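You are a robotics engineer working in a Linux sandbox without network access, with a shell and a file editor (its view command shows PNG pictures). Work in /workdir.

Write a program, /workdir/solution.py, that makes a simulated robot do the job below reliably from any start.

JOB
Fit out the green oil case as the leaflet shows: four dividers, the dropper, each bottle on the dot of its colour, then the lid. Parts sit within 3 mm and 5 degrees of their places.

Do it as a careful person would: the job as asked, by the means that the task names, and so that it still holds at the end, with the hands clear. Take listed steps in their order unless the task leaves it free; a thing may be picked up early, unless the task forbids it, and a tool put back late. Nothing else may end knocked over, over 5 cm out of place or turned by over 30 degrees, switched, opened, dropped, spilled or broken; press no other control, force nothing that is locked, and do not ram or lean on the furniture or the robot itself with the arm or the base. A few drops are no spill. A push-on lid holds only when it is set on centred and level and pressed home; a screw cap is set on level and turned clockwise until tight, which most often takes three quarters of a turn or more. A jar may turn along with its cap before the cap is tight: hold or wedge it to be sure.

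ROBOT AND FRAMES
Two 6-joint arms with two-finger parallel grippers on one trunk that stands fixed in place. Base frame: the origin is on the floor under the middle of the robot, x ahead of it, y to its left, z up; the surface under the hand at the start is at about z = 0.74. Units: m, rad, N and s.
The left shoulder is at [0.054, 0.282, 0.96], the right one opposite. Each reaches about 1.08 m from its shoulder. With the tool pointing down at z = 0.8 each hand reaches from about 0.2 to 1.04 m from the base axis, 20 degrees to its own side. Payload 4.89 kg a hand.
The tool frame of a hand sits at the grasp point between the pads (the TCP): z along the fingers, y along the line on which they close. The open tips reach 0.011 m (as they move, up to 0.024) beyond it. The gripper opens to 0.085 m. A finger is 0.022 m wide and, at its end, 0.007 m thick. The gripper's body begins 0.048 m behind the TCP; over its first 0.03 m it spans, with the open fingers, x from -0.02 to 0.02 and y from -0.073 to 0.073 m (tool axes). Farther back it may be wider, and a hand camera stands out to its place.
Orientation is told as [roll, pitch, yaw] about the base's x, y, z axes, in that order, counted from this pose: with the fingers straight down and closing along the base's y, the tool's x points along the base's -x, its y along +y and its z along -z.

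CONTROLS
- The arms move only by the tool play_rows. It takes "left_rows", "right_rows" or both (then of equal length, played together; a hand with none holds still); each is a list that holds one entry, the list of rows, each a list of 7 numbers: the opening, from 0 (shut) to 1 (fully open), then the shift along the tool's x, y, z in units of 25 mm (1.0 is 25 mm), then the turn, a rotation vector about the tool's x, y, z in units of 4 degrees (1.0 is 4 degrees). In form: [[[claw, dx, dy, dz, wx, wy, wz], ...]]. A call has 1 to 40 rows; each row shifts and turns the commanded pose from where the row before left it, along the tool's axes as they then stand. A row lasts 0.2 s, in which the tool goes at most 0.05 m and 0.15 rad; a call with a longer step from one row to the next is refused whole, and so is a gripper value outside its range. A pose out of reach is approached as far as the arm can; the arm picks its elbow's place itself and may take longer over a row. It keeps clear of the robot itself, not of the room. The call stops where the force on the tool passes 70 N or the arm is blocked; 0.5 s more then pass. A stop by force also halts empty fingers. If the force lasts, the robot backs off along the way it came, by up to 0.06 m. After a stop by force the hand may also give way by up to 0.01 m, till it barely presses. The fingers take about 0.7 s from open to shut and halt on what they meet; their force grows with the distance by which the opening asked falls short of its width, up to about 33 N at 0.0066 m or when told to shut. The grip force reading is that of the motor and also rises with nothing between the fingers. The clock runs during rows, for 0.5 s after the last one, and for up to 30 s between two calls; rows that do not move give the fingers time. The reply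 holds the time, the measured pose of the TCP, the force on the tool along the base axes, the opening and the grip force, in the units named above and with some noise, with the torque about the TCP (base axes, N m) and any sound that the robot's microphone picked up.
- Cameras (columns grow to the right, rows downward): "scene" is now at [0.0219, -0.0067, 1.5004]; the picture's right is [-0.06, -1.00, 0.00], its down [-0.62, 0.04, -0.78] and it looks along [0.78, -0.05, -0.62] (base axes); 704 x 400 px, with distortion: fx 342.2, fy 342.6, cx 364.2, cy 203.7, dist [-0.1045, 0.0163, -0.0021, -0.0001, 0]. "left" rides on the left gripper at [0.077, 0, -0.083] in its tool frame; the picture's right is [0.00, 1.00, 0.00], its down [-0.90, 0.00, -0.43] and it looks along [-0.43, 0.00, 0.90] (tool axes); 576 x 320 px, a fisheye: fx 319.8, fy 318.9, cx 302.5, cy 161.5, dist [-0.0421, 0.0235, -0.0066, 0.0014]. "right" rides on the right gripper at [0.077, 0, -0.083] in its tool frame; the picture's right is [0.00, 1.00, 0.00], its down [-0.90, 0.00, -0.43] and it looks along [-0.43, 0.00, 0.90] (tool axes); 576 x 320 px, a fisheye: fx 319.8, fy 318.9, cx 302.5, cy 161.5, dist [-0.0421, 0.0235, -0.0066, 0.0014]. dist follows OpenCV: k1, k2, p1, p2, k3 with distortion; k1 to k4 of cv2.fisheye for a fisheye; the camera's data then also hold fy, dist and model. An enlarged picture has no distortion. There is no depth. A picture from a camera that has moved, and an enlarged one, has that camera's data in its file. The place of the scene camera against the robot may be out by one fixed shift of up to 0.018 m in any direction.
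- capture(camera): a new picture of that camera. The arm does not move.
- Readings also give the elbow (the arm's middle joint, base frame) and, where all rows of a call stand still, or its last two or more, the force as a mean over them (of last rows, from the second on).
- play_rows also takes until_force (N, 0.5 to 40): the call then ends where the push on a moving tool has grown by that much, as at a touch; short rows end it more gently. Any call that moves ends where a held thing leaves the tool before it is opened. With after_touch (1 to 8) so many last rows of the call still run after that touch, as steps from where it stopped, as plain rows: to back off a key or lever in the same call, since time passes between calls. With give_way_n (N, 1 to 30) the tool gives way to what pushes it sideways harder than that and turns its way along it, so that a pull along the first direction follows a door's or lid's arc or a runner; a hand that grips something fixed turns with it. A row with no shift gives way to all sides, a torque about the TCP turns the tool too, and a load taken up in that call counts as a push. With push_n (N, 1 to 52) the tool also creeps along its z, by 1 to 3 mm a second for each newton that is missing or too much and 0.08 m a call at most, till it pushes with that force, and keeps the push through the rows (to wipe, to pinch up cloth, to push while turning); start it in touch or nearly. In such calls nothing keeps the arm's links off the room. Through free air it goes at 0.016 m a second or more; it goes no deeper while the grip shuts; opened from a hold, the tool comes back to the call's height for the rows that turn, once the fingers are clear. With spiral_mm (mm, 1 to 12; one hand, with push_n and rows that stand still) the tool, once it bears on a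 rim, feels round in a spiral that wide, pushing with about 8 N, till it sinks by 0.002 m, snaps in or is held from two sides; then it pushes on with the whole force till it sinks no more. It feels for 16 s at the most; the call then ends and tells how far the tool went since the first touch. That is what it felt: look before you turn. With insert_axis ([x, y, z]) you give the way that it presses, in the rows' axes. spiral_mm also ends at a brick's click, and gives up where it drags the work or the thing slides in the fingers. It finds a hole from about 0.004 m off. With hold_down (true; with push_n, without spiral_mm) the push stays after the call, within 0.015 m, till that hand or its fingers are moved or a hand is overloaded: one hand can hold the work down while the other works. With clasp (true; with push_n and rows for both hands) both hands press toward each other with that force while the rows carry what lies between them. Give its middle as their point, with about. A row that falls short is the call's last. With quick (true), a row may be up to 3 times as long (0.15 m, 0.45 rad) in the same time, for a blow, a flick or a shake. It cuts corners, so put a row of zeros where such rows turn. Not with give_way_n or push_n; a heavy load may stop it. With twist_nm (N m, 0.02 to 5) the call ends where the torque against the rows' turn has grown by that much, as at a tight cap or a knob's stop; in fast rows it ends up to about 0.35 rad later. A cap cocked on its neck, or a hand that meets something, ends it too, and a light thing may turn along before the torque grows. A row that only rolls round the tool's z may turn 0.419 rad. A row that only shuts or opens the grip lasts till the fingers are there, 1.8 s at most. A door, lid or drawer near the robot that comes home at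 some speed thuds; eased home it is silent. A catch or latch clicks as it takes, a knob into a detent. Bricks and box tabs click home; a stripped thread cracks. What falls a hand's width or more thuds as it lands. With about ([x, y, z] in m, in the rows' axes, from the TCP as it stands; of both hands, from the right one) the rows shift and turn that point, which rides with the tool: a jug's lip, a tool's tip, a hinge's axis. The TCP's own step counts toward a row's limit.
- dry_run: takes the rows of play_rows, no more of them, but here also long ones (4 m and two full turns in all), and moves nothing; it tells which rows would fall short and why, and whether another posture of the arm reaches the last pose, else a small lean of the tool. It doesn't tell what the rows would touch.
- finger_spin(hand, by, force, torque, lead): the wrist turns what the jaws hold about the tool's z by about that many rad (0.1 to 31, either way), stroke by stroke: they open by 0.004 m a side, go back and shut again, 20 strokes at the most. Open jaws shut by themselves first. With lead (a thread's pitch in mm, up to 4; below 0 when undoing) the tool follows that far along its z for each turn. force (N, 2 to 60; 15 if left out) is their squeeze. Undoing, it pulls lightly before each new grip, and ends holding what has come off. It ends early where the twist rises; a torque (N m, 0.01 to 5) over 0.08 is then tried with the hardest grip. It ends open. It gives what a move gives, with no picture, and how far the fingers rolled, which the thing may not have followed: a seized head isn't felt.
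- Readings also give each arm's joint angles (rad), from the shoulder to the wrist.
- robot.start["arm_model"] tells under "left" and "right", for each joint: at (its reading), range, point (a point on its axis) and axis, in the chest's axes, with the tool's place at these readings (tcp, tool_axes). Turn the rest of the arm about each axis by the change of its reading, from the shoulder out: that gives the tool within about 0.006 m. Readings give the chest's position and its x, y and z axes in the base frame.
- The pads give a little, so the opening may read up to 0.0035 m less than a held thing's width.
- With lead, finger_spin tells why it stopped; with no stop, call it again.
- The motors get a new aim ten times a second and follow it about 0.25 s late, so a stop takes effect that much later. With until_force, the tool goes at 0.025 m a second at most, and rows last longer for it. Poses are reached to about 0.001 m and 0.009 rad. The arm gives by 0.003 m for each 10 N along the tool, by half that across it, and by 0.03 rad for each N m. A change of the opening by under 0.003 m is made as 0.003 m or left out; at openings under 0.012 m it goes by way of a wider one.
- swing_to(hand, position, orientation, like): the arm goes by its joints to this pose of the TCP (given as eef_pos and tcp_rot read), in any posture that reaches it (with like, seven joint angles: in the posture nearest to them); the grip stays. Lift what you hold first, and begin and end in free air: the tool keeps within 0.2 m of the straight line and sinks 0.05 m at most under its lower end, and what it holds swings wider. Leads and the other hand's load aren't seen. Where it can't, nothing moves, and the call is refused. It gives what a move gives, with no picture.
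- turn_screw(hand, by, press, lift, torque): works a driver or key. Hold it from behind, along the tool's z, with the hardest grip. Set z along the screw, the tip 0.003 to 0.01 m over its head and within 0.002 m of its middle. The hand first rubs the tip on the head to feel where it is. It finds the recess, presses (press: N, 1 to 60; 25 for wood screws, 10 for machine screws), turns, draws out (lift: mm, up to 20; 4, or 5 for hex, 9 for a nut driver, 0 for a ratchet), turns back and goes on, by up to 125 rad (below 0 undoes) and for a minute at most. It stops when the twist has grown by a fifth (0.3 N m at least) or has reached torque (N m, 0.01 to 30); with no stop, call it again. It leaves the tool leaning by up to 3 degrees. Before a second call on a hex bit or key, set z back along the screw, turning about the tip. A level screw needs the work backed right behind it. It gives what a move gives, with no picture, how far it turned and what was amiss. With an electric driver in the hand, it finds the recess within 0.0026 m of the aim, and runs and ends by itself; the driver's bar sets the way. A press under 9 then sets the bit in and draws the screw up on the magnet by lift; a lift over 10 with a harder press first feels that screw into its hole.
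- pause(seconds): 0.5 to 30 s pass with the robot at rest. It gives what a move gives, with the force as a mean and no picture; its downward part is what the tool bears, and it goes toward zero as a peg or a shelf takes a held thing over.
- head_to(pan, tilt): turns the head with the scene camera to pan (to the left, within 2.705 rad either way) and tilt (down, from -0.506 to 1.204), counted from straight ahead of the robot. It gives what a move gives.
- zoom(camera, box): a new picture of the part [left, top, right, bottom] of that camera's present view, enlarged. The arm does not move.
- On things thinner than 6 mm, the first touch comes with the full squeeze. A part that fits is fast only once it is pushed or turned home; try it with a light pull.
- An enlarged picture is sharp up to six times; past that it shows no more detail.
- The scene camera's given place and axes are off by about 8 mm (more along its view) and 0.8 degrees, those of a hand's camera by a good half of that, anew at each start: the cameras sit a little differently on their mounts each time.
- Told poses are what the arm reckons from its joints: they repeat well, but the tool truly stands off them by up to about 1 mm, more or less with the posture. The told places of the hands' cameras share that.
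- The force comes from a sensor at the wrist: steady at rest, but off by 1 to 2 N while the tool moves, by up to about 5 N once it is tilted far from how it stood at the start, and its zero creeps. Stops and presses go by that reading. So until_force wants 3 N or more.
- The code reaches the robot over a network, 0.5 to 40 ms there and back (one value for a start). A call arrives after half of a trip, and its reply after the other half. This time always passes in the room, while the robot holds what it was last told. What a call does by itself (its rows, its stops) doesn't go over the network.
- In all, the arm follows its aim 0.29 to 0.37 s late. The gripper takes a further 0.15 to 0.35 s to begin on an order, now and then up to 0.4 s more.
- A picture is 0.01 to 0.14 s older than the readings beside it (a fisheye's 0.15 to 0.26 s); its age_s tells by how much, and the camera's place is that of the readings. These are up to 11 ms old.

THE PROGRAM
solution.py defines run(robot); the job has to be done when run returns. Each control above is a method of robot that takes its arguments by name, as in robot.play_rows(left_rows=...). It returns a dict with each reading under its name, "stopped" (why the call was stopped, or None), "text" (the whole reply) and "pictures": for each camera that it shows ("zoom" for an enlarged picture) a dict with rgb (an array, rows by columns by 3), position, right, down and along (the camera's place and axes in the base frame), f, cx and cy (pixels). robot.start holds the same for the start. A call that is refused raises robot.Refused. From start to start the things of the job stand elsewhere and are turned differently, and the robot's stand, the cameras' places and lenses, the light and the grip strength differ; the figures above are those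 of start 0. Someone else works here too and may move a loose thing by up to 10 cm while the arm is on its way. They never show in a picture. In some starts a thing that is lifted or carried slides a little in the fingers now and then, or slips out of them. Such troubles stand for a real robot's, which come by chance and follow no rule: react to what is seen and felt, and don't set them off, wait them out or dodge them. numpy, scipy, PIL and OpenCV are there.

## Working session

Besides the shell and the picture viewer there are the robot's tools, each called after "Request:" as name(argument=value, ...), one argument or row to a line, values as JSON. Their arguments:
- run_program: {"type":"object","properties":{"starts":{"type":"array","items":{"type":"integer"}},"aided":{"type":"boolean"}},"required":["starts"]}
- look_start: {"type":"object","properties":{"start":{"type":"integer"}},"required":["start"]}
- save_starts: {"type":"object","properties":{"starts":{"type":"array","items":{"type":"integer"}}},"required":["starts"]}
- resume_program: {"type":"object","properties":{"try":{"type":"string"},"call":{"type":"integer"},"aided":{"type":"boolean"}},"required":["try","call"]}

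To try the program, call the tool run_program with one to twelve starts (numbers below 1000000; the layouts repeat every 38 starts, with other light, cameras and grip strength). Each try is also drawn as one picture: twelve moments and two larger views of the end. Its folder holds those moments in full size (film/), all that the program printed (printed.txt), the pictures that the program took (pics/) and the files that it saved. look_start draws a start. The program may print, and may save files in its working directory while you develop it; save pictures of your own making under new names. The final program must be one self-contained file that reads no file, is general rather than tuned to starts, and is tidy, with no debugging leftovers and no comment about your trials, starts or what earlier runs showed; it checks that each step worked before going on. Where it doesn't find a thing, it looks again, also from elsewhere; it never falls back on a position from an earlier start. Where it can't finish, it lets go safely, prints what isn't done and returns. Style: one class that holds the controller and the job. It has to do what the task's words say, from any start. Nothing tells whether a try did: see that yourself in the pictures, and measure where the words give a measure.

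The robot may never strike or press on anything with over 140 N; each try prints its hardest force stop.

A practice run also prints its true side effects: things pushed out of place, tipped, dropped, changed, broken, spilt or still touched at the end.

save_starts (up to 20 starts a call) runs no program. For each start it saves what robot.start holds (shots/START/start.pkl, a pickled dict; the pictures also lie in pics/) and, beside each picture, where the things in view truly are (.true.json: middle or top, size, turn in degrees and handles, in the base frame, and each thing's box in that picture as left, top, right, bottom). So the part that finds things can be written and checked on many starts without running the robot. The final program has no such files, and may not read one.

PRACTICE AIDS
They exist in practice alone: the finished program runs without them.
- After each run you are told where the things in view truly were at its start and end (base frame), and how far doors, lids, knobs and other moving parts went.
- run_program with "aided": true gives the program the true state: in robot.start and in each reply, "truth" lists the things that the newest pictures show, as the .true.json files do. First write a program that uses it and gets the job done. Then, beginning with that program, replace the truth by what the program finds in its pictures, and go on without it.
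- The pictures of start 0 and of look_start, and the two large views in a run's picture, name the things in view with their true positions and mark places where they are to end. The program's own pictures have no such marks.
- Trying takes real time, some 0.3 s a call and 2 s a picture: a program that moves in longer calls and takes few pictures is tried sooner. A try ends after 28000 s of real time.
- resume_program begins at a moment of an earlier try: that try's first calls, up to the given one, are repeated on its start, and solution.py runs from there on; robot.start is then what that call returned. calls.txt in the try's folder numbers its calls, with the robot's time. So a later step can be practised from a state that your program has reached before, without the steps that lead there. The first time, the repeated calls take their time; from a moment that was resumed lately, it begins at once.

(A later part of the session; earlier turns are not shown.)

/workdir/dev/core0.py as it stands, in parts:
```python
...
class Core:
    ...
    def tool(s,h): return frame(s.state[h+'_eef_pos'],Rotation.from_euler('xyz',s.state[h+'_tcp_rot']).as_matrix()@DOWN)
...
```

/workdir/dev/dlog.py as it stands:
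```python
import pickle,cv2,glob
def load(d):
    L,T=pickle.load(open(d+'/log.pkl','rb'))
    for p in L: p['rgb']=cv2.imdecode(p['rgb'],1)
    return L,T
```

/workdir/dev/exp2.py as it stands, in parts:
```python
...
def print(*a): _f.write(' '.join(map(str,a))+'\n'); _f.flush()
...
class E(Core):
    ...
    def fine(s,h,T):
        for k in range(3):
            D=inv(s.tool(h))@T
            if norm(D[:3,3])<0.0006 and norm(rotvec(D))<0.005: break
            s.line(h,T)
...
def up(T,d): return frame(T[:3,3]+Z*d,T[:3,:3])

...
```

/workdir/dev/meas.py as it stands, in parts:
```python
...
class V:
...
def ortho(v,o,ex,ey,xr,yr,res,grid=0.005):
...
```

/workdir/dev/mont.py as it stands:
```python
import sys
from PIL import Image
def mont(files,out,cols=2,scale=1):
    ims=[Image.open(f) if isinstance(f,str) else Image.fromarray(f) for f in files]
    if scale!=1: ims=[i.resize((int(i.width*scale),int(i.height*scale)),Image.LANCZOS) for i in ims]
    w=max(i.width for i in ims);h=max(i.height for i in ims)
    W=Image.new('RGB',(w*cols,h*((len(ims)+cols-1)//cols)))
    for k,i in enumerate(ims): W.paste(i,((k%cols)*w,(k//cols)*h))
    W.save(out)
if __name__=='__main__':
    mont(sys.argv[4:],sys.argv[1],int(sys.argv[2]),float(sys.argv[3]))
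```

```bash
cd /workdir
cat > dev/src/a_geo.py <<'EOF'
"""Fits out the oil case: four dividers, the dropper, nine bottles, the lid."""
from itertools import product
from types import SimpleNamespace

import cv2
import numpy as np
from numpy.linalg import inv, norm
from scipy.ndimage import gaussian_filter, gaussian_filter1d
from scipy.optimize import least_squares
from scipy.spatial import ConvexHull
from scipy.spatial.transform import Rotation

MM, DEG = 0.001, np.pi / 180
X, Y, Z = np.eye(3)
DOWN = np.diag([-1.0, 1.0, -1.0])
TABLE = 0.74


# ---------------------------------------------------------------- frames

def turn(vector):
    return Rotation.from_rotvec(vector).as_matrix()


def rotvec(T):
    return Rotation.from_matrix(T[..., :3, :3]).as_rotvec()


def unit(v):
    return v / (norm(v, axis=-1, keepdims=True) + 1e-12)


def frame(p=(0, 0, 0), R=np.eye(3)):
    """One pose, or a stack of poses, as 4 x 4 matrices."""
    p = np.asarray(p, float)
    T = np.zeros(np.broadcast_shapes(p.shape[:-1], R.shape[:-2]) + (4, 4))
    T[..., :3, :3], T[..., :3, 3], T[..., 3, 3] = R, p, 1
    return T


def carry(T, points):
    points = np.asarray(points, float)
    if T.ndim == 2:
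        return points @ T[:3, :3].T + T[:3, 3]
    return points @ T[..., :3, :3].swapaxes(-1, -2) + T[..., None, :3, 3]


def nudged(T, step):
    """T shifted by step[:3] and turned about its own origin by step[3:], in base axes."""
    return frame(T[..., :3, 3] + step[..., :3], turn(step[..., 3:]) @ T[..., :3, :3])


def raised(T, height):
    return frame(T[..., :3, 3] + height * Z, T[..., :3, :3])


def angle(a, b):
    return np.arccos(np.clip(np.sum(unit(a) * unit(b), -1), -1, 1))


# ---------------------------------------------------------------- shapes, given in mm

def box(xs, ys, zs):
    return np.array(list(product(xs, ys, zs)), float)


def drum(*rings, at=(0, 0), sides=24):
    """Corners of a body of revolution about z from its rings (height, radius)."""
    a = np.arange(sides) * 2 * np.pi / sides
    return np.vstack([np.c_[at[0] + r * np.cos(a), at[1] + r * np.sin(a), np.full(sides, z)] for z, r in rings])


def solid(corners):
    """A convex solid: its corners, hull and bounding planes, in metres."""
    corners = corners * MM
    hull = ConvexHull(corners)
    _, first = np.unique(hull.equations.round(5) + 0.0, axis=0, return_index=True)
    middle = (corners.min(0) + corners.max(0)) / 2
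    return SimpleNamespace(corners=corners, hull=hull, planes=hull.equations[first], middle=middle,
                           radius=norm(corners - middle, axis=1).max())


def pierce(body, origins, ways, grow):
    """Where rays enter and leave a solid, in lengths of their ways."""
    gap = origins @ body.planes[:, :3].T + body.planes[:, 3] - grow
    rate = ways @ body.planes[:, :3].T
    rate = np.where(abs(rate) < 1e-9, 1e-9, rate)
    t = -gap / rate
    return np.where(rate < 0, t, -np.inf).max(1), np.where(rate > 0, t, np.inf).min(1)


def inside(solids, points, grow=0.0):
    return np.any([(points @ s.planes[:, :3].T + s.planes[:, 3]).max(1) < grow for s in solids], 0)


def skin(body, spacing, rng):
    """Points spread evenly over a solid's surface, with their normals."""
    a, b, c = body.corners[body.hull.simplices].transpose(1, 0, 2)
    area = np.cumsum(norm(np.cross(b - a, c - a), axis=1) / 2)
    k = np.searchsorted(area, np.arange(0.5, area[-1] / spacing ** 2) * spacing ** 2)
    u, v = np.sqrt(rng.random((len(k), 1))), rng.random((len(k), 1))
    return a[k] * (1 - u) + b[k] * u * (1 - v) + c[k] * u * v, body.hull.equations[k, :3]


def creases(body, spacing):
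    """Points along a solid's edges: place, direction and the normals of the two faces."""
    hull = body.hull
    for i, j in product(range(len(hull.simplices)), range(3)):
        normals = hull.equations[[i, hull.neighbors[i, j]], :3]
        if i < hull.neighbors[i, j] and normals[0] @ normals[1] < 0.9999:
            a, b = body.corners[np.delete(hull.simplices[i], j)]
            count = max(1, round(norm(b - a) / spacing))
            for k in range(count):
                yield a + (b - a) * (k + 0.5) / count, unit(b - a), *normals


def shape(parts, grain):
    """A model made of (material, corners) parts, with probes on its surface and edges.

    Parts without a material take up room but are not looked for in pictures.
    """
    rng = np.random.default_rng(0)
    solids = [solid(corners) for _, corners in parts]
    probes, edges = [], []
    for (material, _), body in zip(parts, solids):
        if material is None:
            continue
        points, normals = skin(body, 1.5 * grain * MM, rng)
        if len(points):
            bare = ~inside(solids, points + normals * 0.5 * MM)
            probes += [(p, n, MATERIALS.index(material)) for p, n in zip(points[bare], normals[bare])]
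        lines = np.array(list(creases(body, grain * MM)))
        edges += list(lines[~inside(solids, lines[:, 0] + unit(lines[:, 2] + lines[:, 3]) * 0.3 * MM)])
    points, normals, materials = map(np.array, zip(*probes))
    edges = np.array(edges)
    return SimpleNamespace(solids=solids, corners=np.vstack([s.corners for s in solids]), edges=edges,
                           sharp=np.sum(edges[:, 2] * edges[:, 3], 1) < 0.6, points=points, normals=normals,
                           materials=materials, area=(1.5 * grain * MM) ** 2)


EOF
cd dev && python - <<'EOF'
from dlog import load
from meas import V,ortho
from mont import mont
import numpy as np
L,T=load('/workdir/runs/007_start12')
a=ortho(V(L[8]),[0,0,0.748],[0,-1,0],[1,0,0],(0.2,0.55),(0.68,1.0),0.0004,0.01)
b=ortho(V(L[8]),[0,0,0.756],[0,-1,0],[1,0,0],(0.2,0.55),(0.68,1.0),0.0004,0.01)
mont([a,b],'/workdir/view/a.png',2)
EOF
```

```text
(no output)
```

View /workdir/view/a.png

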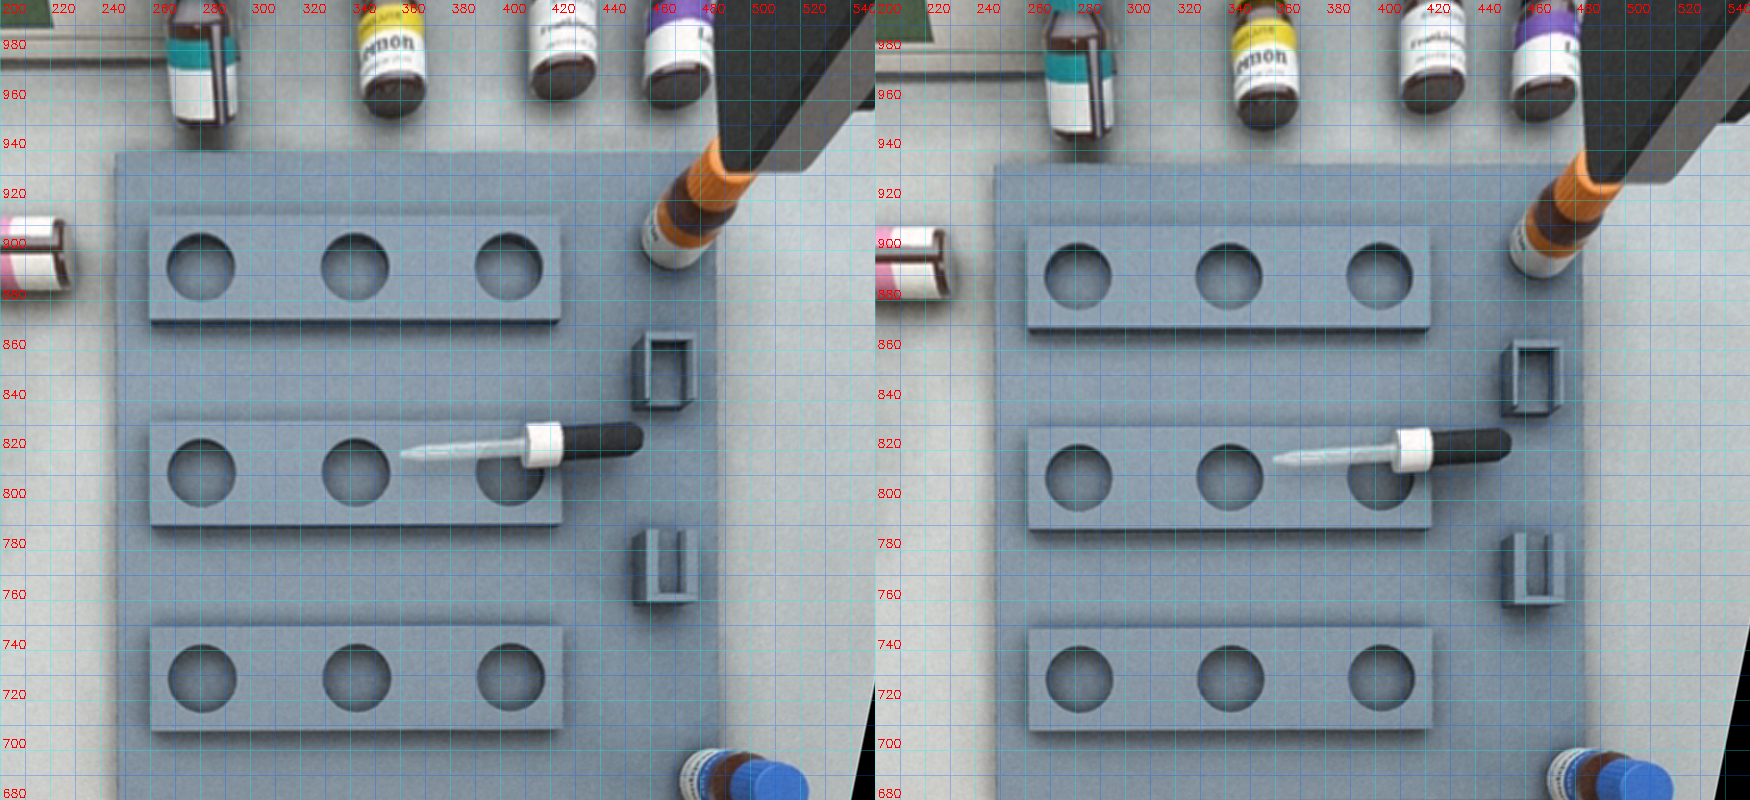

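```bash
cd /workdir && cat > dev/src/b_models.py <<'EOF'
# ---------------------------------------------------------------- the things of the job

# Colours of the materials, relative to the bare table top.
PALETTE = {
    "teal": (0.2, 0.65, 0.65), "blue": (0.25, 0.45, 0.95), "purple": (0.55, 0.35, 0.85),
    "orange": (1.1, 0.6, 0.25), "yellow": (1.1, 1.0, 0.3), "green": (0.35, 0.75, 0.35),
    "white": (1.1, 1.1, 1.1), "pink": (1.15, 0.7, 0.9), "red": (1.0, 0.25, 0.25),
    "label": (1.1, 1.1, 1.1), "glass": (0.25, 0.15, 0.13), "rubber": (0.18, 0.18, 0.18), "tube": (1.0, 1.0, 1.0),
    "wood": (1.0, 0.85, 0.6), "pale": (0.95, 0.75, 0.45), "dark": (0.4, 0.25, 0.18), "shell": (0.5, 0.7, 0.5),
    "mat": (0.62, 0.72, 0.82), "paper": (1.0, 1.0, 0.97), "print": (0.3, 0.45, 0.3),
}
MATERIALS = list(PALETTE)

# The dots in the case, in the leaflet's order. The case's frame lies on the table under the
# middle dot, with x toward the dropper's channel.
DOTS = {colour: (36 - 36 * (k % 3), 40 - 40 * (k // 3)) for k, colour in enumerate(MATERIALS[:9])}


def walls(xs, ys, zs, thick):
    (x0, x1), (y0, y1) = xs, ys
    return [box((x0, x0 + thick), ys, zs), box((x1 - thick, x1), ys, zs),
            box(xs, (y0, y0 + thick), zs), box(xs, (y1 - thick, y1), zs)]


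def case_parts():
    wood = walls((-59.5, 59.3), (-65.3, 65.3), (0, 39), 6.8)
    wood += [box((79.5, 83.5), (-65.3, 65.3), (0, 39)), box((-59.5, 83.5), (-65.3, 65.3), (0, 6)),
             box((53, 83.5), (58.5, 65.3), (0, 39)), box((53, 83.5), (-65.3, -58.5), (0, 39))]
    saddles = [box((59.3, 79.5), (24 * side, 50.5 * side), (6, 48)) for side in (1, -1)]
    return ([("wood", corners) for corners in wood + saddles]
            + [("shell", corners) for corners in walls((-64.5, 88.5), (-70.5, 70.5), (0, 29), 5)]
            + [(colour, drum((6, 11.5), (6.4, 11.5), at=at)) for colour, at in DOTS.items()])


def divider_parts(material):
    half = 55 if material == "pale" else 61
    return [(material, box((-half, half), (-1.5, 1.5), (-15, 15)))]


def bottle_parts(colour):
    return [("glass", drum((0, 12.2), (3, 12.5))), ("label", drum((3, 12.5), (19.5, 12.5))),
            (colour, drum((19.5, 12.5), (29.5, 12.5))), ("glass", drum((29.5, 12.5), (33, 12.5), (42.5, 8.5))),
            (colour, drum((42.5, 10), (59, 10)))]


def dropper_parts():
    """The dropper along z, bulb up."""
    return [("rubber", drum((14, 6.3), (42, 6.3), (44.5, 4.9), (46, 2))), ("white", drum((2, 8), (14, 8))),
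            ("tube", drum((2, 3.3), (-38, 3.3), (-46, 1.5)))]


def lid_parts():
    return [("shell", box((-76.5, 76.5), (-70.5, 70.5), (0, 45))), ("wood", drum((45, 8), (50, 7))),
            ("wood", drum((50, 7), (55, 11), (63, 11), (65, 9)))]


def tray_parts():
    """The mat on which the bottles are laid out."""
    bars = [box((x - 20, x + 20), (-80, 80), (8, 16)) for x in (-80, 0, 80)]
    saddles = [box((24 * side, 51 * side), (-133, -113), (8, 17)) for side in (1, -1)]
    return [("mat", corners) for corners in [box((-130, 130), (-143, 95), (0, 8))] + bars + saddles]


def gripper_parts(width):
    """Fingers, linkage, body, camera and wrist in the tool's frame, at an opening in metres."""
    half, end = width / 2 / MM, fingertip(width) / MM
    parts = [box((-37.5, 37.5), (-42.5, 42.5), (-64, -150)), drum((-150, 46), (-300, 58), sides=12),
             np.vstack([box((37, 86), (-24, 24), (-82, -125)), box((37, 100), (-24, 24), (-100, -125))])]
    for side in (1, -1):
        def level(reach, y0, y1, z):
            return box((-reach, reach), (side * y0, side * y1), (z,))
        parts += [np.vstack([level(11, half, half + 7.5, end), level(11, half, half + 7.5, end - 37.5)]),
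                  np.vstack([level(11, half + 5, half + 13, end - 18), level(14, half + 2, half + 32, end - 50)]),
                  np.vstack([level(19.5, half + 1, half + 16, end - 38), level(19.5, half + 1, half + 32, end - 52),
                             level(19.5, 8, 63 + half / 5, -66), level(19.5, 8, 63 + half / 5, -95)])]
    return parts


def fingertip(width):
    """How far the tips reach beyond the TCP: the fingers swing on links as they close."""
    return np.sqrt(0.0575 ** 2 - (width / 2 - 0.0057) ** 2) - 0.033


EOF
cat > dev/src/c_vision.py <<'EOF'
# ---------------------------------------------------------------- pictures

def project(view, points):
    """Pixels and depths of base-frame points."""
    local = carry(inv(view.pose), points)
    depth = np.maximum(local[..., 2], 0.01)
    return view.f * local[..., :2] / depth[..., None] + view.centre, depth


def in_picture(view, pixels, border=3):
    return np.all((pixels >= border) & (pixels < np.array(view.image.shape[1::-1]) - 1 - border), -1)


def hidden(points, eye, blockers):
    """Which points are hidden from the eye by (solids, pose, growth) blockers."""
    out = np.zeros(len(points), bool)
    for solids, pose, grow in blockers:
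        start = carry(inv(pose), points)
        way = carry(inv(pose), eye) - start
        length = np.sum(way * way, 1)
        for body in solids:
            t = np.clip(np.sum((body.middle - start) * way, 1) / length, 0, 1)
            near = np.flatnonzero(~out & (norm(start + way * t[:, None] - body.middle, axis=1) < body.radius + abs(grow)))
            if len(near):
                enter, leave = pierce(body, start[near], way[near], grow)
                out[near] = np.maximum(enter, 0) < np.minimum(leave, 1)
    return out


def edge_marks(model, pose, view, blockers, reach):
    """The model's visible edge points, each with the nearest steps in colour across it."""
    eye = carry(inv(pose), view.pose[:3, 3])
    facing = np.sum(model.edges[:, 2:] * (eye - model.edges[:, :1]), 2) > 0
    edges = model.edges[np.where(model.sharp, facing.any(1), facing[:, 0] ^ facing[:, 1])]
    edges = edges[in_picture(view, project(view, carry(pose, edges[:, 0]))[0])]
    edges = edges[~hidden(carry(pose, edges[:, 0]), view.pose[:3, 3],
                          [(model.solids, pose, -0.15 * MM)] + view.blockers + blockers)]
    points = carry(pose, edges[:, 0])
    pixels, depth = project(view, points)
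    along = project(view, carry(pose, edges[:, 0] + edges[:, 1] * MM))[0] - pixels
    keep = norm(along, axis=1) > 0.2 * MM * view.f / depth
    if keep.sum() < 4:
        return None
    points, pixels, depth, along = points[keep], pixels[keep], depth[keep], unit(along[keep])
    across = along[:, ::-1] * (-1, 1)
    size = depth / view.f
    blur = max(0.22 * MM, 0.8 * np.median(size))
    step = 0.7 * blur
    offsets = np.arange(-np.ceil(reach / step) - 2, np.ceil(reach / step) + 3) * step
    line = pixels[:, None] + across[:, None] * (offsets / size[:, None])[..., None]
    profile = sum(cv2.remap(view.image, (line + along[:, None] * k * (blur / size)[:, None, None]).astype(np.float32),
                            None, cv2.INTER_LINEAR, borderMode=cv2.BORDER_REPLICATE) for k in (-3, -1.5, 0, 1.5, 3)) / 5
    change = norm(gaussian_filter1d(profile, blur / step, axis=1, order=1, mode="nearest"), axis=2)
    change *= 2.5 * np.hypot(blur, 1.5 * size[:, None]) / step
    before, here, after = change[:, :-2], change[:, 1:-1], change[:, 2:]
    peak = np.where((here >= before) & (here > after), here, 0)
    place = offsets[1:-1] + step * 0.5 * (before - after) / np.minimum(before - 2 * here + after, -1e-9)
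    best = np.argsort(-peak * np.exp(-(offsets[1:-1] / reach) ** 2), axis=1)[:, :5]
    peak = np.take_along_axis(peak, best, 1)
    slope = np.sum(across * (pixels - view.centre), 1) / view.f
    way = np.c_[across, -slope] @ view.pose[:3, :3].T
    return SimpleNamespace(local=edges[keep, 0], pixels=pixels, across=across, size=size,
                           rows=np.c_[way, np.cross(points - pose[:3, 3], way)],
                           place=np.where(peak > 0, np.take_along_axis(place, best, 1), 0),
                           strength=peak ** 2 / (peak ** 2 + 0.12 ** 2) * (peak / (peak.max(1, keepdims=True) + 1e-9)) ** 0.3)


def matched(place, strength, offsets, width):
    """For predicted edge offsets: where the picture has the edges, and how surely."""
    weight = strength * np.exp(-0.5 * ((place - offsets[:, None]) / width[:, None]) ** 2)
    return np.sum(weight ** 2 * place, 1) / (np.sum(weight ** 2, 1) + 1e-12), weight.max(1)


def belief(shift, tilt, R=np.eye(3)):
    """The information matrix of a pose known to these mm and degrees along the axes R."""
    axes = np.kron(np.eye(2), R[:3, :3])
    return axes @ np.diag(np.r_[np.ones(3) * shift * MM, np.ones(3) * tilt * DEG] ** -2.0) @ axes.T


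def fit_edges(model, guess, trust, views, blockers, reach=6 * MM):
    """Moves the model from a guess, held by `trust`, until its edges lie on those in the views."""
    rng = np.random.default_rng(0)
    pose = guess
    for span in (reach, reach / 2, 1.5 * MM):
        marks = [edge_marks(model, pose, view, blockers, span) for view in views]
        found = [m for m in marks if m is not None]
        if not found:
            return SimpleNamespace(pose=guess, support=0.0, count=0, marks=marks, info=trust)
        rows, place, strength, size = (np.concatenate([getattr(m, key) for m in found])
                                       for key in ("rows", "place", "strength", "size"))
        moved = np.r_[pose[:3, 3] - guess[:3, 3], rotvec(pose @ inv(guess))]
        step = np.zeros(6)
        if span > 2 * MM:
            some = rng.permutation(len(rows))[:250]
            for scale in (span / 2, span / 3, span / 5):
                spread = inv(trust + rows.T @ rows / len(rows) * 3 / scale ** 2 + belief(reach / MM, 10))
                steps = np.vstack([step, rng.multivariate_normal(step, spread, 500)]).astype(np.float32)
                miss = (rows[some].astype(np.float32) @ steps.T)[..., None] - place[some, None].astype(np.float32)
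                hits = (strength[some, None] / (1 + (miss * (3 / scale)) ** 2)).max(2).mean(0)
                step = steps[np.argmax(60 * hits - 0.5 * np.sum((steps + moved) @ trust * (steps + moved), 1))]
        noise = np.hypot(0.15 * MM, 0.3 * size)
        for width in np.geomspace(span / 5, 0.3 * MM, 10):
            target, weight = matched(place, strength, rows @ step, np.hypot(width, noise))
            weighted = rows.T * weight / noise ** 2 * min(1, 40 * len(found) / len(rows))
            info = weighted @ rows + trust
            step = np.linalg.solve(info, weighted @ target - trust @ moved)
        pose = nudged(pose, step)
    for m in found:
        m.target, m.weight = matched(m.place, m.strength, m.rows @ step, np.hypot(0.4 * MM, 0.6 * m.size))
    support = np.concatenate([m.weight for m in found]).mean()
    return SimpleNamespace(pose=pose, support=support, count=len(rows), marks=marks, info=info)


EOF
cat > dev/off.py <<'EOF'
"""offline harness"""
import glob,sys,time,pickle
_src=''.join(open(f).read() for f in sorted(glob.glob('/workdir/dev/src/[a-c]_*.py')))
exec(compile(_src,'src','exec'))
from dlog import load
from mont import mont
SETS=sorted(glob.glob('/workdir/runs/00[67]_start*'),key=lambda d:int(d.split('start')[1]))
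def mkview(p,corr=np.eye(4)):
    R=Rotation.from_matrix(np.array([p['right'],p['down'],p['along']]).T).as_matrix()
    told=frame(p['position'],R); tool=p.get('tool',np.eye(4)) if p['cam']!='scene' else np.eye(4)
    im=p['rgb'].astype(np.float32); im/=np.percentile(im.mean(2),80)
    v=SimpleNamespace(told=told,tool=tool,pose=tool@corr@inv(tool)@told,f=p['f'],centre=np.array([p['cx'],p['cy']]),image=im,rgb=p['rgb'],cam=p['cam'],tag=p['tag'],blockers=[])
    if 'width' in p: v.blockers=[([solid(c) for c in gripper_parts(p['width'])[3:]],p['tool'],0.003)]
    return v
def truepose(t):
    R=turn(Z*t['yaw']*DEG); c=np.array(t['centre'])
    if t['name']=='oil case': return frame(c-R@[0.012,0,0.024],R)
    if 'lid' in t['name']: return frame(c-Z*0.0325,R)
    return frame(c,R)
def draw(view,marks,scale=1):
    im=cv2.resize(view.rgb,None,fx=scale,fy=scale,interpolation=cv2.INTER_CUBIC)
    for m in marks:
        if m is None: continue
        for p,w in zip(m.pixels,getattr(m,'weight',np.ones(len(m.pixels)))):
            cv2.circle(im,tuple(np.round(((p+0.5)*scale-0.5)*16).astype(int).tolist()),16,(0,255,0) if w>0.4 else (255,0,0),-1,cv2.LINE_AA,4)
    return im
def wire(im,view,solids,pose,col=(255,255,0),scale=1):
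    for b in solids:
        px,d=project(view,carry(pose,b.corners))
        if d.min()>0.012: cv2.polylines(im,[cv2.convexHull(((px+0.5)*scale*16).astype(np.int32))],True,col,1,cv2.LINE_AA,4)
    return im
EOF
cd dev && cat > t1.py <<'EOF'
from off import *
L,T=load('/workdir/runs/007_start12')
t0=time.time(); S=shape(case_parts(),3); print(time.time()-t0,len(S.edges),len(S.points))
ims=[]
for p in L:
    if p['tag']!='case': continue
    v=mkview(p); t0=time.time()
    r=fit_edges(S,truepose(T['oil case']),belief(8,(0.7,0.7,2)),[v],[],10*MM)
    print(p['cam'],round(time.time()-t0,2),round(r.support,2),r.count,np.round((r.pose-truepose(T['oil case']))[:3,3]*1000,1))
    ims.append(wire(draw(v,r.marks,1.5),v,v.blockers[0][0],v.tool,scale=1.5))
mont([ims[i] for i in (0,1,4,5)],'/workdir/view/a.png',2)
EOF
python t1.py
```

```text
0.08707165718078613 2538 4926
right 0.11 0.68 1008 [-6.8  2.6  4. ]
right 0.11 0.76 903 [-4.9 -3.5  3. ]
right 0.11 0.72 1052 [-2.6  6.   3.3]
right 0.11 0.68 1071 [-7.3  1.4  3.2]
left 0.11 0.64 984 [-5.1  1.2  4.6]
left 0.1 0.72 1026 [-2.2  4.3  3.7]
left 0.11 0.63 1116 [-4.4  3.1  3.9]
```

View /workdir/view/a.png

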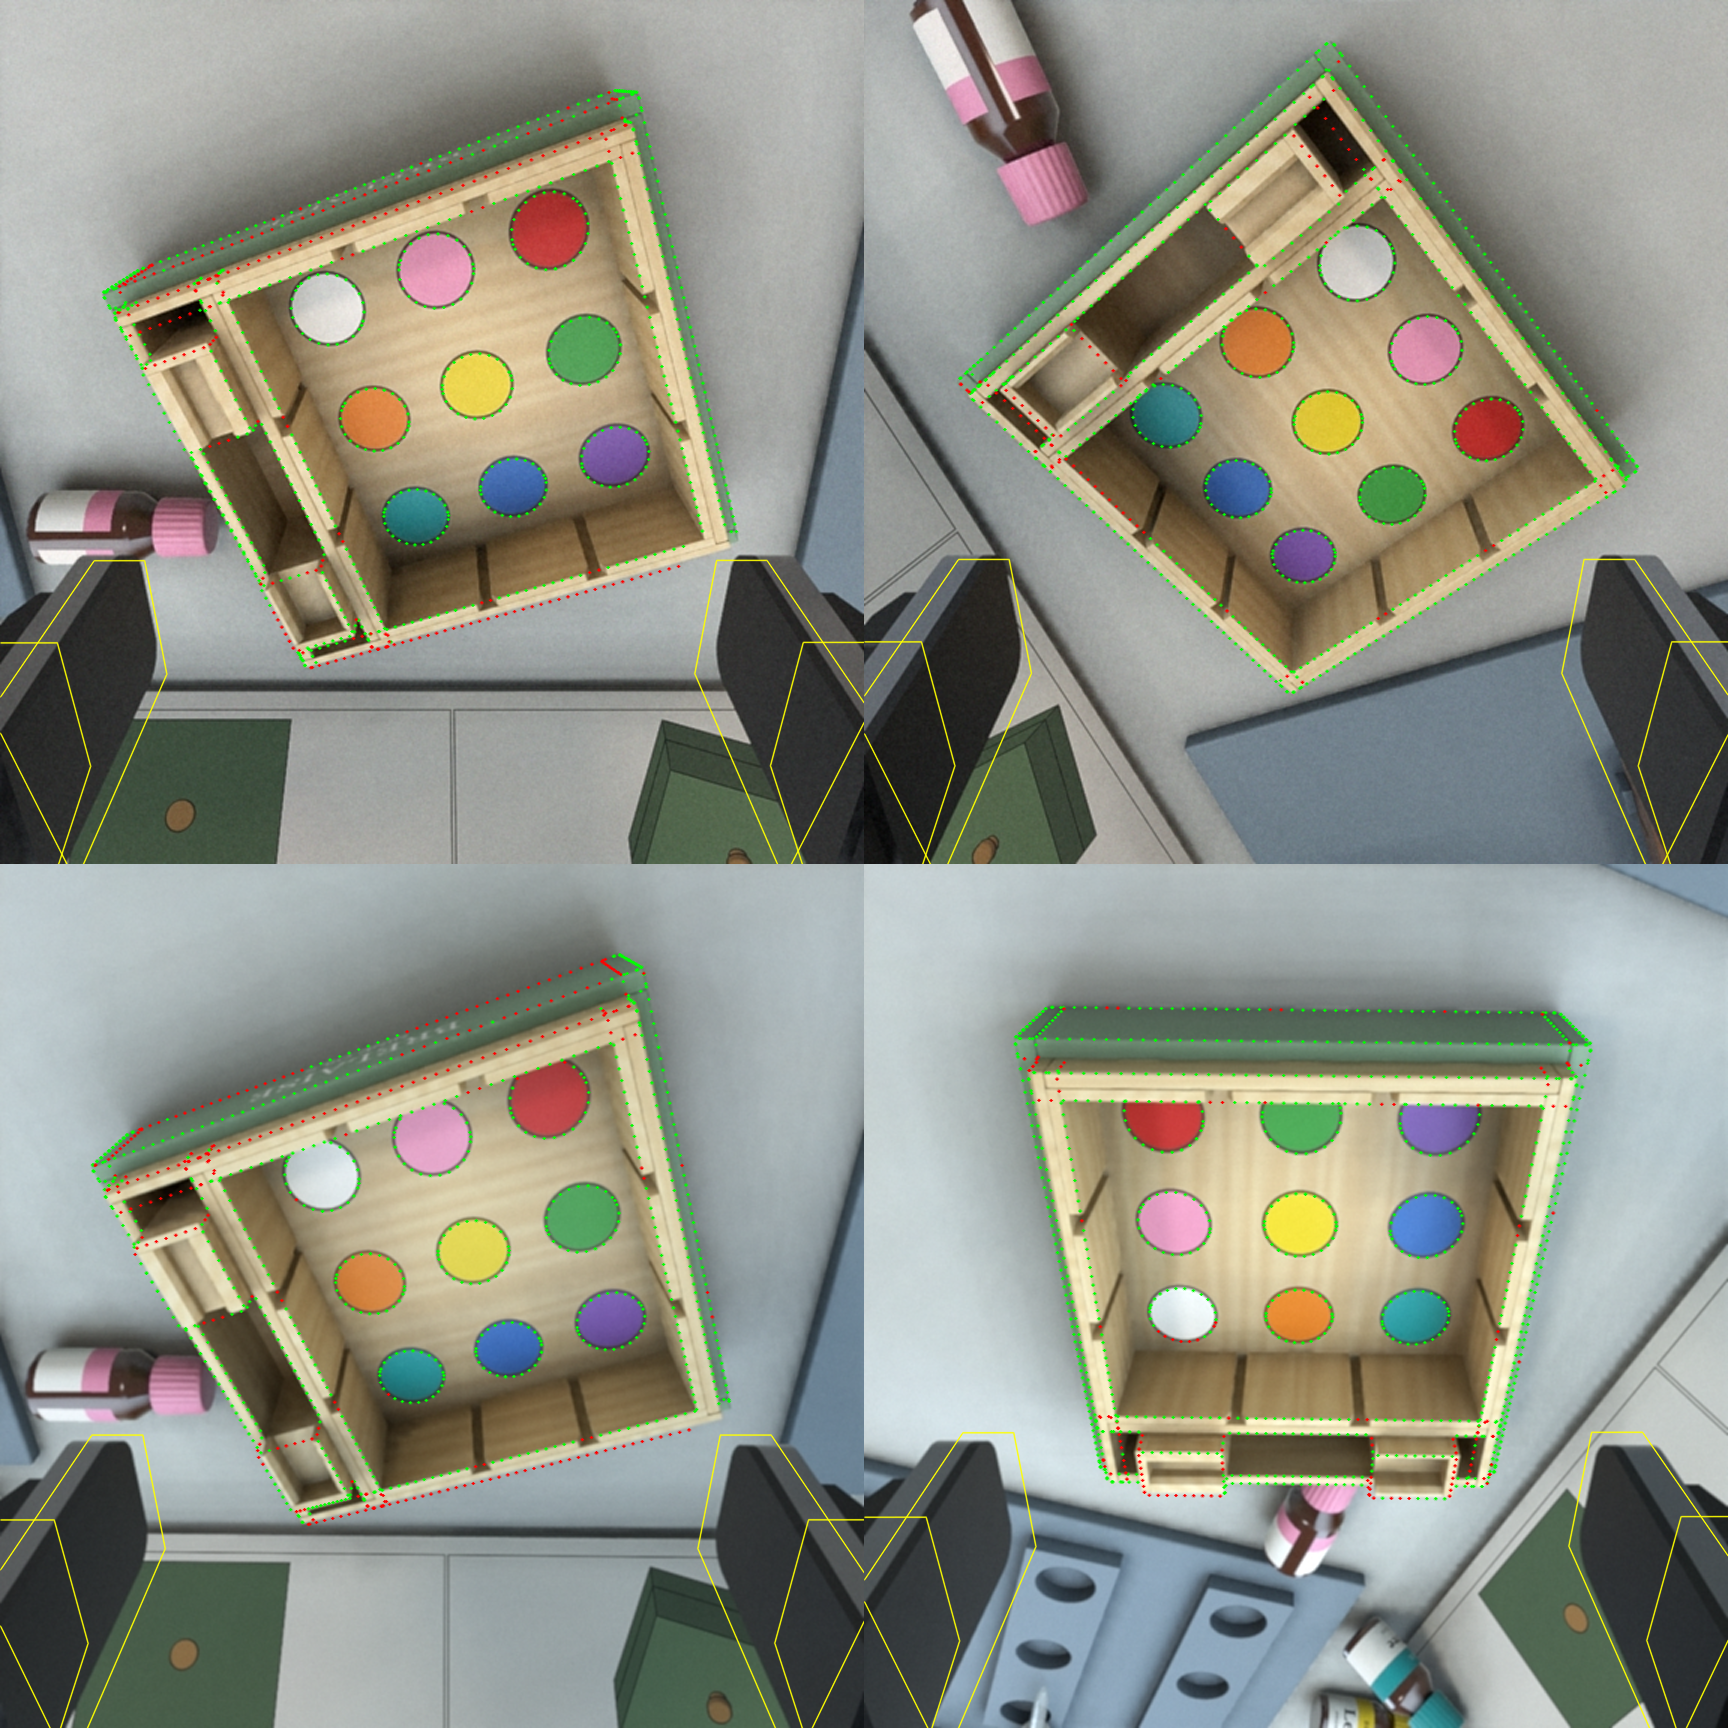

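```bash
cd /workdir/dev && cat >> src/c_vision.py <<'EOF'
def camera_error(sightings, pose, trust):
    """How a camera really sits on its mount, from (view, edge marks) of one thing at rest.

    Returns the correction, in the axes of what carries the camera, and the thing's pose.
    """
    def unpack(x):
        origin = (inv(sightings[0][0].carrier) @ sightings[0][0].told)[:3, 3]
        return nudged(frame(origin), x[:6]) @ frame(-origin), nudged(pose, x[6:])

    def misses(x):
        correction, thing = unpack(x)
        out = [x[:3] / (6 * MM), x[3:6] / (0.6 * DEG), np.linalg.cholesky(trust).T @ x[6:]]
        for view, m in sightings:
            view.pose = view.carrier @ correction @ inv(view.carrier) @ view.told
            off = np.sum((project(view, carry(thing, m.local))[0] - m.pixels) * m.across, 1) * m.size - m.target
            out.append(off / (0.2 * MM) * np.sqrt(m.weight * 40 / len(off)))
        return np.concatenate(out)

    x = least_squares(misses, np.zeros(12), x_scale=MM).x
    misses(x)
    return unpack(x)


EOF
sed -i 's/told=told,tool=tool,/told=told,tool=tool,carrier=tool,/' off.py
cat > t2.py <<'EOF'
from off import *
from collections import defaultdict
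S=shape(case_parts(),3); CAL={}; acc=defaultdict(list)
for d in SETS:
    L,T=load(d); out={}
    for h in ('left','right'):
        vs=[mkview(p) for p in L if p['tag']=='case' and p['cam']==h]; P=truepose(T['oil case'])
        for it in range(2):
            fs=[fit_edges(S,P,belief(8,(0.7,0.7,2)) if it==0 else belief(1,0.3),[v],[],10*MM if it==0 else 3*MM) for v in vs]
            corr,P=camera_error([(v,f.marks[0]) for v,f in zip(vs,fs)],truepose(T['oil case']),belief((20,20,1),(0.2,0.2,5)))
        out[h]=(corr,P)
        cam=(inv(vs[0].tool)@vs[0].told)[:3,3]
        dev=np.array([(f.pose-P)[:3,3] for f in fs])*1000
        print(d[-8:],h,len(vs),'cam',np.round((carry(corr,cam)-cam)*1000,1),np.round(rotvec(corr)/DEG,2),'case',np.round((P-truepose(T['oil case']))[:3,3]*1000,2),np.round(rotvec(P@inv(truepose(T['oil case'])))/DEG,2),'dev',np.round(np.abs(dev).max(0),2))
        for v,f in zip(vs,fs):
            m=edge_marks(S,f.pose,v,[],2.5*MM); k=np.argmax(m.strength*np.exp(-(m.place/0.0015)**2),1); i=np.arange(len(k))
            for l,w,o,s in zip(m.local,m.rows[:,:3]@f.pose[:3,:3],m.place[i,k],m.strength[i,k]):
                l=np.round(l*1000,1)
                if l[2] in (0,29,39,48):
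                    e=S.edges[np.argmin(norm(S.edges[:,0]*1000-l,axis=1))]; ax=int(abs(e[1,0])>0.5)
                    acc[('xy'[ax],l[ax],l[2],'ch' if ax==1 and l[0]>59.3 else '')].append((w[ax],w[2],o*1000,s))
    CAL[d]=out
pickle.dump(CAL,open('cal.pkl','wb'))
for k in sorted(acc):
    a=np.array(acc[k])
    if len(a)<250: continue
    r=least_squares(lambda x:(a[:,:2]@x-a[:,2])*a[:,3],[0,0],loss='cauchy',f_scale=0.2)
    print(k,len(a),'str',a[:,3].mean().round(2),'d',np.round(r.x,2),'res',np.median(abs(r.fun)).round(2))
EOF
python t2.py
```

```text
6_start4 left 3 cam [-5.2 -1.9 -0.7] [-0.26  0.   -0.47] case [ 0.42 -0.42  0.86] [-0.28 -0.03  0.18] dev [0.23 0.03 0.49]
6_start4 right 4 cam [ 1.6 -0.1 -0.5] [-0.03 -0.23  0.54] case [ 0.3  -0.16  0.15] [ 0.09 -0.23 -0.28] dev [0.11 0.13 0.15]
7_start5 left 4 cam [ 0.6 -1.4  0.9] [-0.09  0.49  0.39] case [ 0.92 -1.14  0.03] [-0.16 -0.3   0.01] dev [0.11 0.13 0.31]
7_start5 right 3 cam [ 4.1 -1.2 -5.6] [ 0.41 -0.46 -0.01] case [ 1.49 -0.36 -0.18] [ 0.1  -0.41  0.66] dev [0.12 0.1  0.4 ]
7_start6 left 3 cam [ 1.1  0.8 -0.7] [ 0.16 -0.36 -0.05] case [ 0.79 -0.78  0.02] [-0.   -0.08  0.18] dev [0.13 0.1  0.35]
7_start6 right 4 cam [-3.8  0.8  0.8] [-0.07  0.27  0.11] case [ 0.46  0.27 -0.22] [-0.12 -0.26  0.09] dev [0.4  0.46 0.5 ]
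_start10 left 3 cam [-3.5  2.3 -2.5] [ 0.2  -0.28 -0.34] case [ 0.47 -0.95 -0.07] [-0.47  0.18  0.31] dev [0.26 0.14 0.43]
_start10 right 4 cam [-0.7  0.8  5.1] [ 0.07 -0.46  0.21] case [ 0.45 -0.22  0.24] [ 0.03 -0.18  0.18] dev [0.11 0.12 0.36]
_start11 left 4 cam [-3.9 -5.4  3.9] [ 0.18 -0.37 -0.84] case [ 0.54 -1.19 -0.12] [-0.12 -0.03  0.85] dev [0.24 0.53 0.43]
_start11 right 3 cam [-7.3  1.8  4.1] [ 0.64 -0.7  -1.31] case [0.38 0.07 1.46] [-1.31 -0.33  1.37] dev [0.34 1.19 2.32]
_start12 left 3 cam [-2.6  1.4  4.6] [ 0.5  -0.16  0.01] case [-1.47  0.57  0.17] [ 0.14 -0.1   0.29] dev [0.1  0.12 0.35]
_start12 right 4 cam [-5.2  0.6  3.4] [ 0.58 -0.03  0.03] case [-1.48  0.61 -0.04] [0.09 0.15 0.59] dev [0.12 0.19 0.48]
_start16 left 4 cam [2.9 1.5 1. ] [-0.25 -0.18  0.78] case [-0.13 -0.53 -0.  ] [ 0.1   0.27 -0.33] dev [0.29 0.13 0.36]
_start16 right 4 cam [-0.8  2.6 -2.9] [-0.08 -0.04 -0.23] case [-0.37 -0.62 -0.1 ] [-0.4   0.3   0.56] dev [0.57 0.25 0.59]
_start20 left 4 cam [ 0.6  2.9 -0.5] [-0.23 -0.96 -0.17] case [ 0.19 -1.65 -0.12] [ 0.   -0.25 -0.19] dev [0.34 0.43 0.56]
_start20 right 4 cam [2.5 2.  7.9] [-0.29  0.16  0.08] case [-0.35 -0.92  1.25] [-0.22  0.   -0.23] dev [0.48 0.24 1.05]
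_start24 left 4 cam [  2.7   3.5 -11.1] [-0.1   0.17  0.42] case [-0.92  0.18 -0.33] [-0.01 -0.03 -0.74] dev [0.41 0.37 0.63]
_start24 right 3 cam [-0.4  0.3 -1.3] [ 0.24 -0.12 -0.25] case [ 0.14 -0.41 -0.05] [-0.31  0.11  0.02] dev [0.03 0.19 0.39]
_start27 left 4 cam [ 1.   2.1 -3.5] [-0.2  -0.12  1.18] case [ 1.2  -0.48 -0.3 ] [ 0.12 -0.05 -2.35] dev [0.47 0.74 0.53]
_start27 right 3 cam [ -2.5   2.1 -10. ] [-0.23 -0.07 -0.3 ] case [ 0.87  0.34 -0.25] [ 0.33  0.12 -0.63] dev [0.09 0.12 0.15]
_start30 left 3 cam [ 2.7 -1.1 -2.6] [0.36 0.2  0.71] case [ 0.83 -0.48 -0.03] [-0.05 -0.06 -0.2 ] dev [0.07 0.02 0.22]
_start30 right 4 cam [-3.2  0.6  5.6] [-0.16  0.11  0.03] case [-0.68  0.11  0.1 ] [-0.07  0.01 -0.17] dev [0.54 0.16 0.75]
_start37 left 4 cam [ 1.2 -1.5 -7.5] [-0.17  0.12  0.62] case [ 0.08 -0.43 -0.18] [ 0.23 -0.1  -1.11] dev [0.16 0.28 0.2 ]
_start37 right 4 cam [-1.9 -1.5  0.8] [0.39 0.05 0.42] case [-0.8   0.51 -1.09] [ 0.17  0.11 -0.64] dev [0.45 1.   0.95]
('x', np.float64(-64.5), np.float64(0.0), '') 816 str 0.63 d [-0.08 -1.07] res 0.15
('x', np.float64(-64.5), np.float64(29.0), '') 2188 str 0.75 d [ 0.03 -0.13] res 0.18
('x', np.float64(-59.5), np.float64(39.0), '') 4121 str 0.98 d [-0.06 -0.22] res 0.11
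('x', np.float64(-52.7), np.float64(39.0), '') 3818 str 0.9 d [0.04 0.05] res 0.1
('x', np.float64(52.5), np.float64(39.0), '') 3828 str 0.89 d [-0.05  0.13] res 0.1
('x', np.float64(53.0), np.float64(39.0), '') 348 str 0.59 d [ 1.2  -2.25] res 0.41
('x', np.float64(59.3), np.float64(39.0), '') 2536 str 0.91 d [0.1  0.08] res 0.1
('x', np.float64(59.3), np.float64(48.0), '') 1566 str 0.93 d [ 0.33 -0.72] res 0.13
('x', np.float64(79.5), np.float64(39.0), '') 2097 str 0.94 d [0.09 0.06] res 0.1
('x', np.float64(79.5), np.float64(48.0), '') 1557 str 0.95 d [-0.18 -0.75] res 0.11
('x', np.float64(83.5), np.float64(39.0), '') 3607 str 0.95 d [-0.03 -0.08] res 0.14
('x', np.float64(88.5), np.float64(0.0), '') 1632 str 0.65 d [ 0.12 -0.73] res 0.12
('x', np.float64(88.5), np.float64(29.0), '') 3220 str 0.76 d [0.04 0.16] res 0.16
('y', np.float64(-70.5), np.float64(0.0), '') 688 str 0.74 d [ 0.22 -1.63] res 0.19
('y', np.float64(-70.5), np.float64(29.0), '') 2223 str 0.79 d [ 0.09 -0.03] res 0.15
('y', np.float64(-70.5), np.float64(29.0), 'ch') 684 str 0.82 d [0.12 0.41] res 0.2
('y', np.float64(-65.3), np.float64(0.0), '') 258 str 0.99 d [-0.01  1.87] res 0.03
('y', np.float64(-65.3), np.float64(39.0), '') 3984 str 0.96 d [-0.22 -1.15] res 0.28
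('y', np.float64(-65.3), np.float64(39.0), 'ch') 763 str 0.9 d [-0.3  -1.13] res 0.22
('y', np.float64(-58.5), np.float64(39.0), '') 3648 str 0.88 d [-0.05  0.47] res 0.25
('y', np.float64(-58.5), np.float64(39.0), 'ch') 684 str 0.64 d [-0.15 -0.5 ] res 0.26
('y', np.float64(-50.5), np.float64(48.0), 'ch') 604 str 0.96 d [-1.07 -0.36] res 0.25
('y', np.float64(-24.0), np.float64(48.0), 'ch') 609 str 0.85 d [-0.02 -0.6 ] res 0.31
('y', np.float64(24.0), np.float64(48.0), 'ch') 609 str 0.65 d [ 0.94 -2.69] res 0.41
('y', np.float64(50.5), np.float64(48.0), 'ch') 604 str 0.94 d [ 0.98 -0.46] res 0.19
('y', np.float64(58.5), np.float64(39.0), '') 3646 str 0.9 d [-0.    0.23] res 0.19
('y', np.float64(58.5), np.float64(39.0), 'ch') 659 str 0.58 d [ 0.55 -1.71] res 0.3
('y', np.float64(65.3), np.float64(39.0), '') 3973 str 0.95 d [ 0.21 -1.57] res 0.2
('y', np.float64(65.3), np.float64(39.0), 'ch') 738 str 0.92 d [ 0.18 -1.36] res 0.24
('y', np.float64(70.5), np.float64(0.0), '') 1376 str 0.71 d [-0.18 -1.7 ] res 0.16
('y', np.float64(70.5), np.float64(0.0), 'ch') 384 str 0.72 d [-0.23 -2.12] res 0.19
('y', np.float64(70.5), np.float64(29.0), '') 2891 str 0.78 d [-0.08  0.19] res 0.14
('y', np.float64(70.5), np.float64(29.0), 'ch') 805 str 0.79 d [-0.14  0.29] res 0.16
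```

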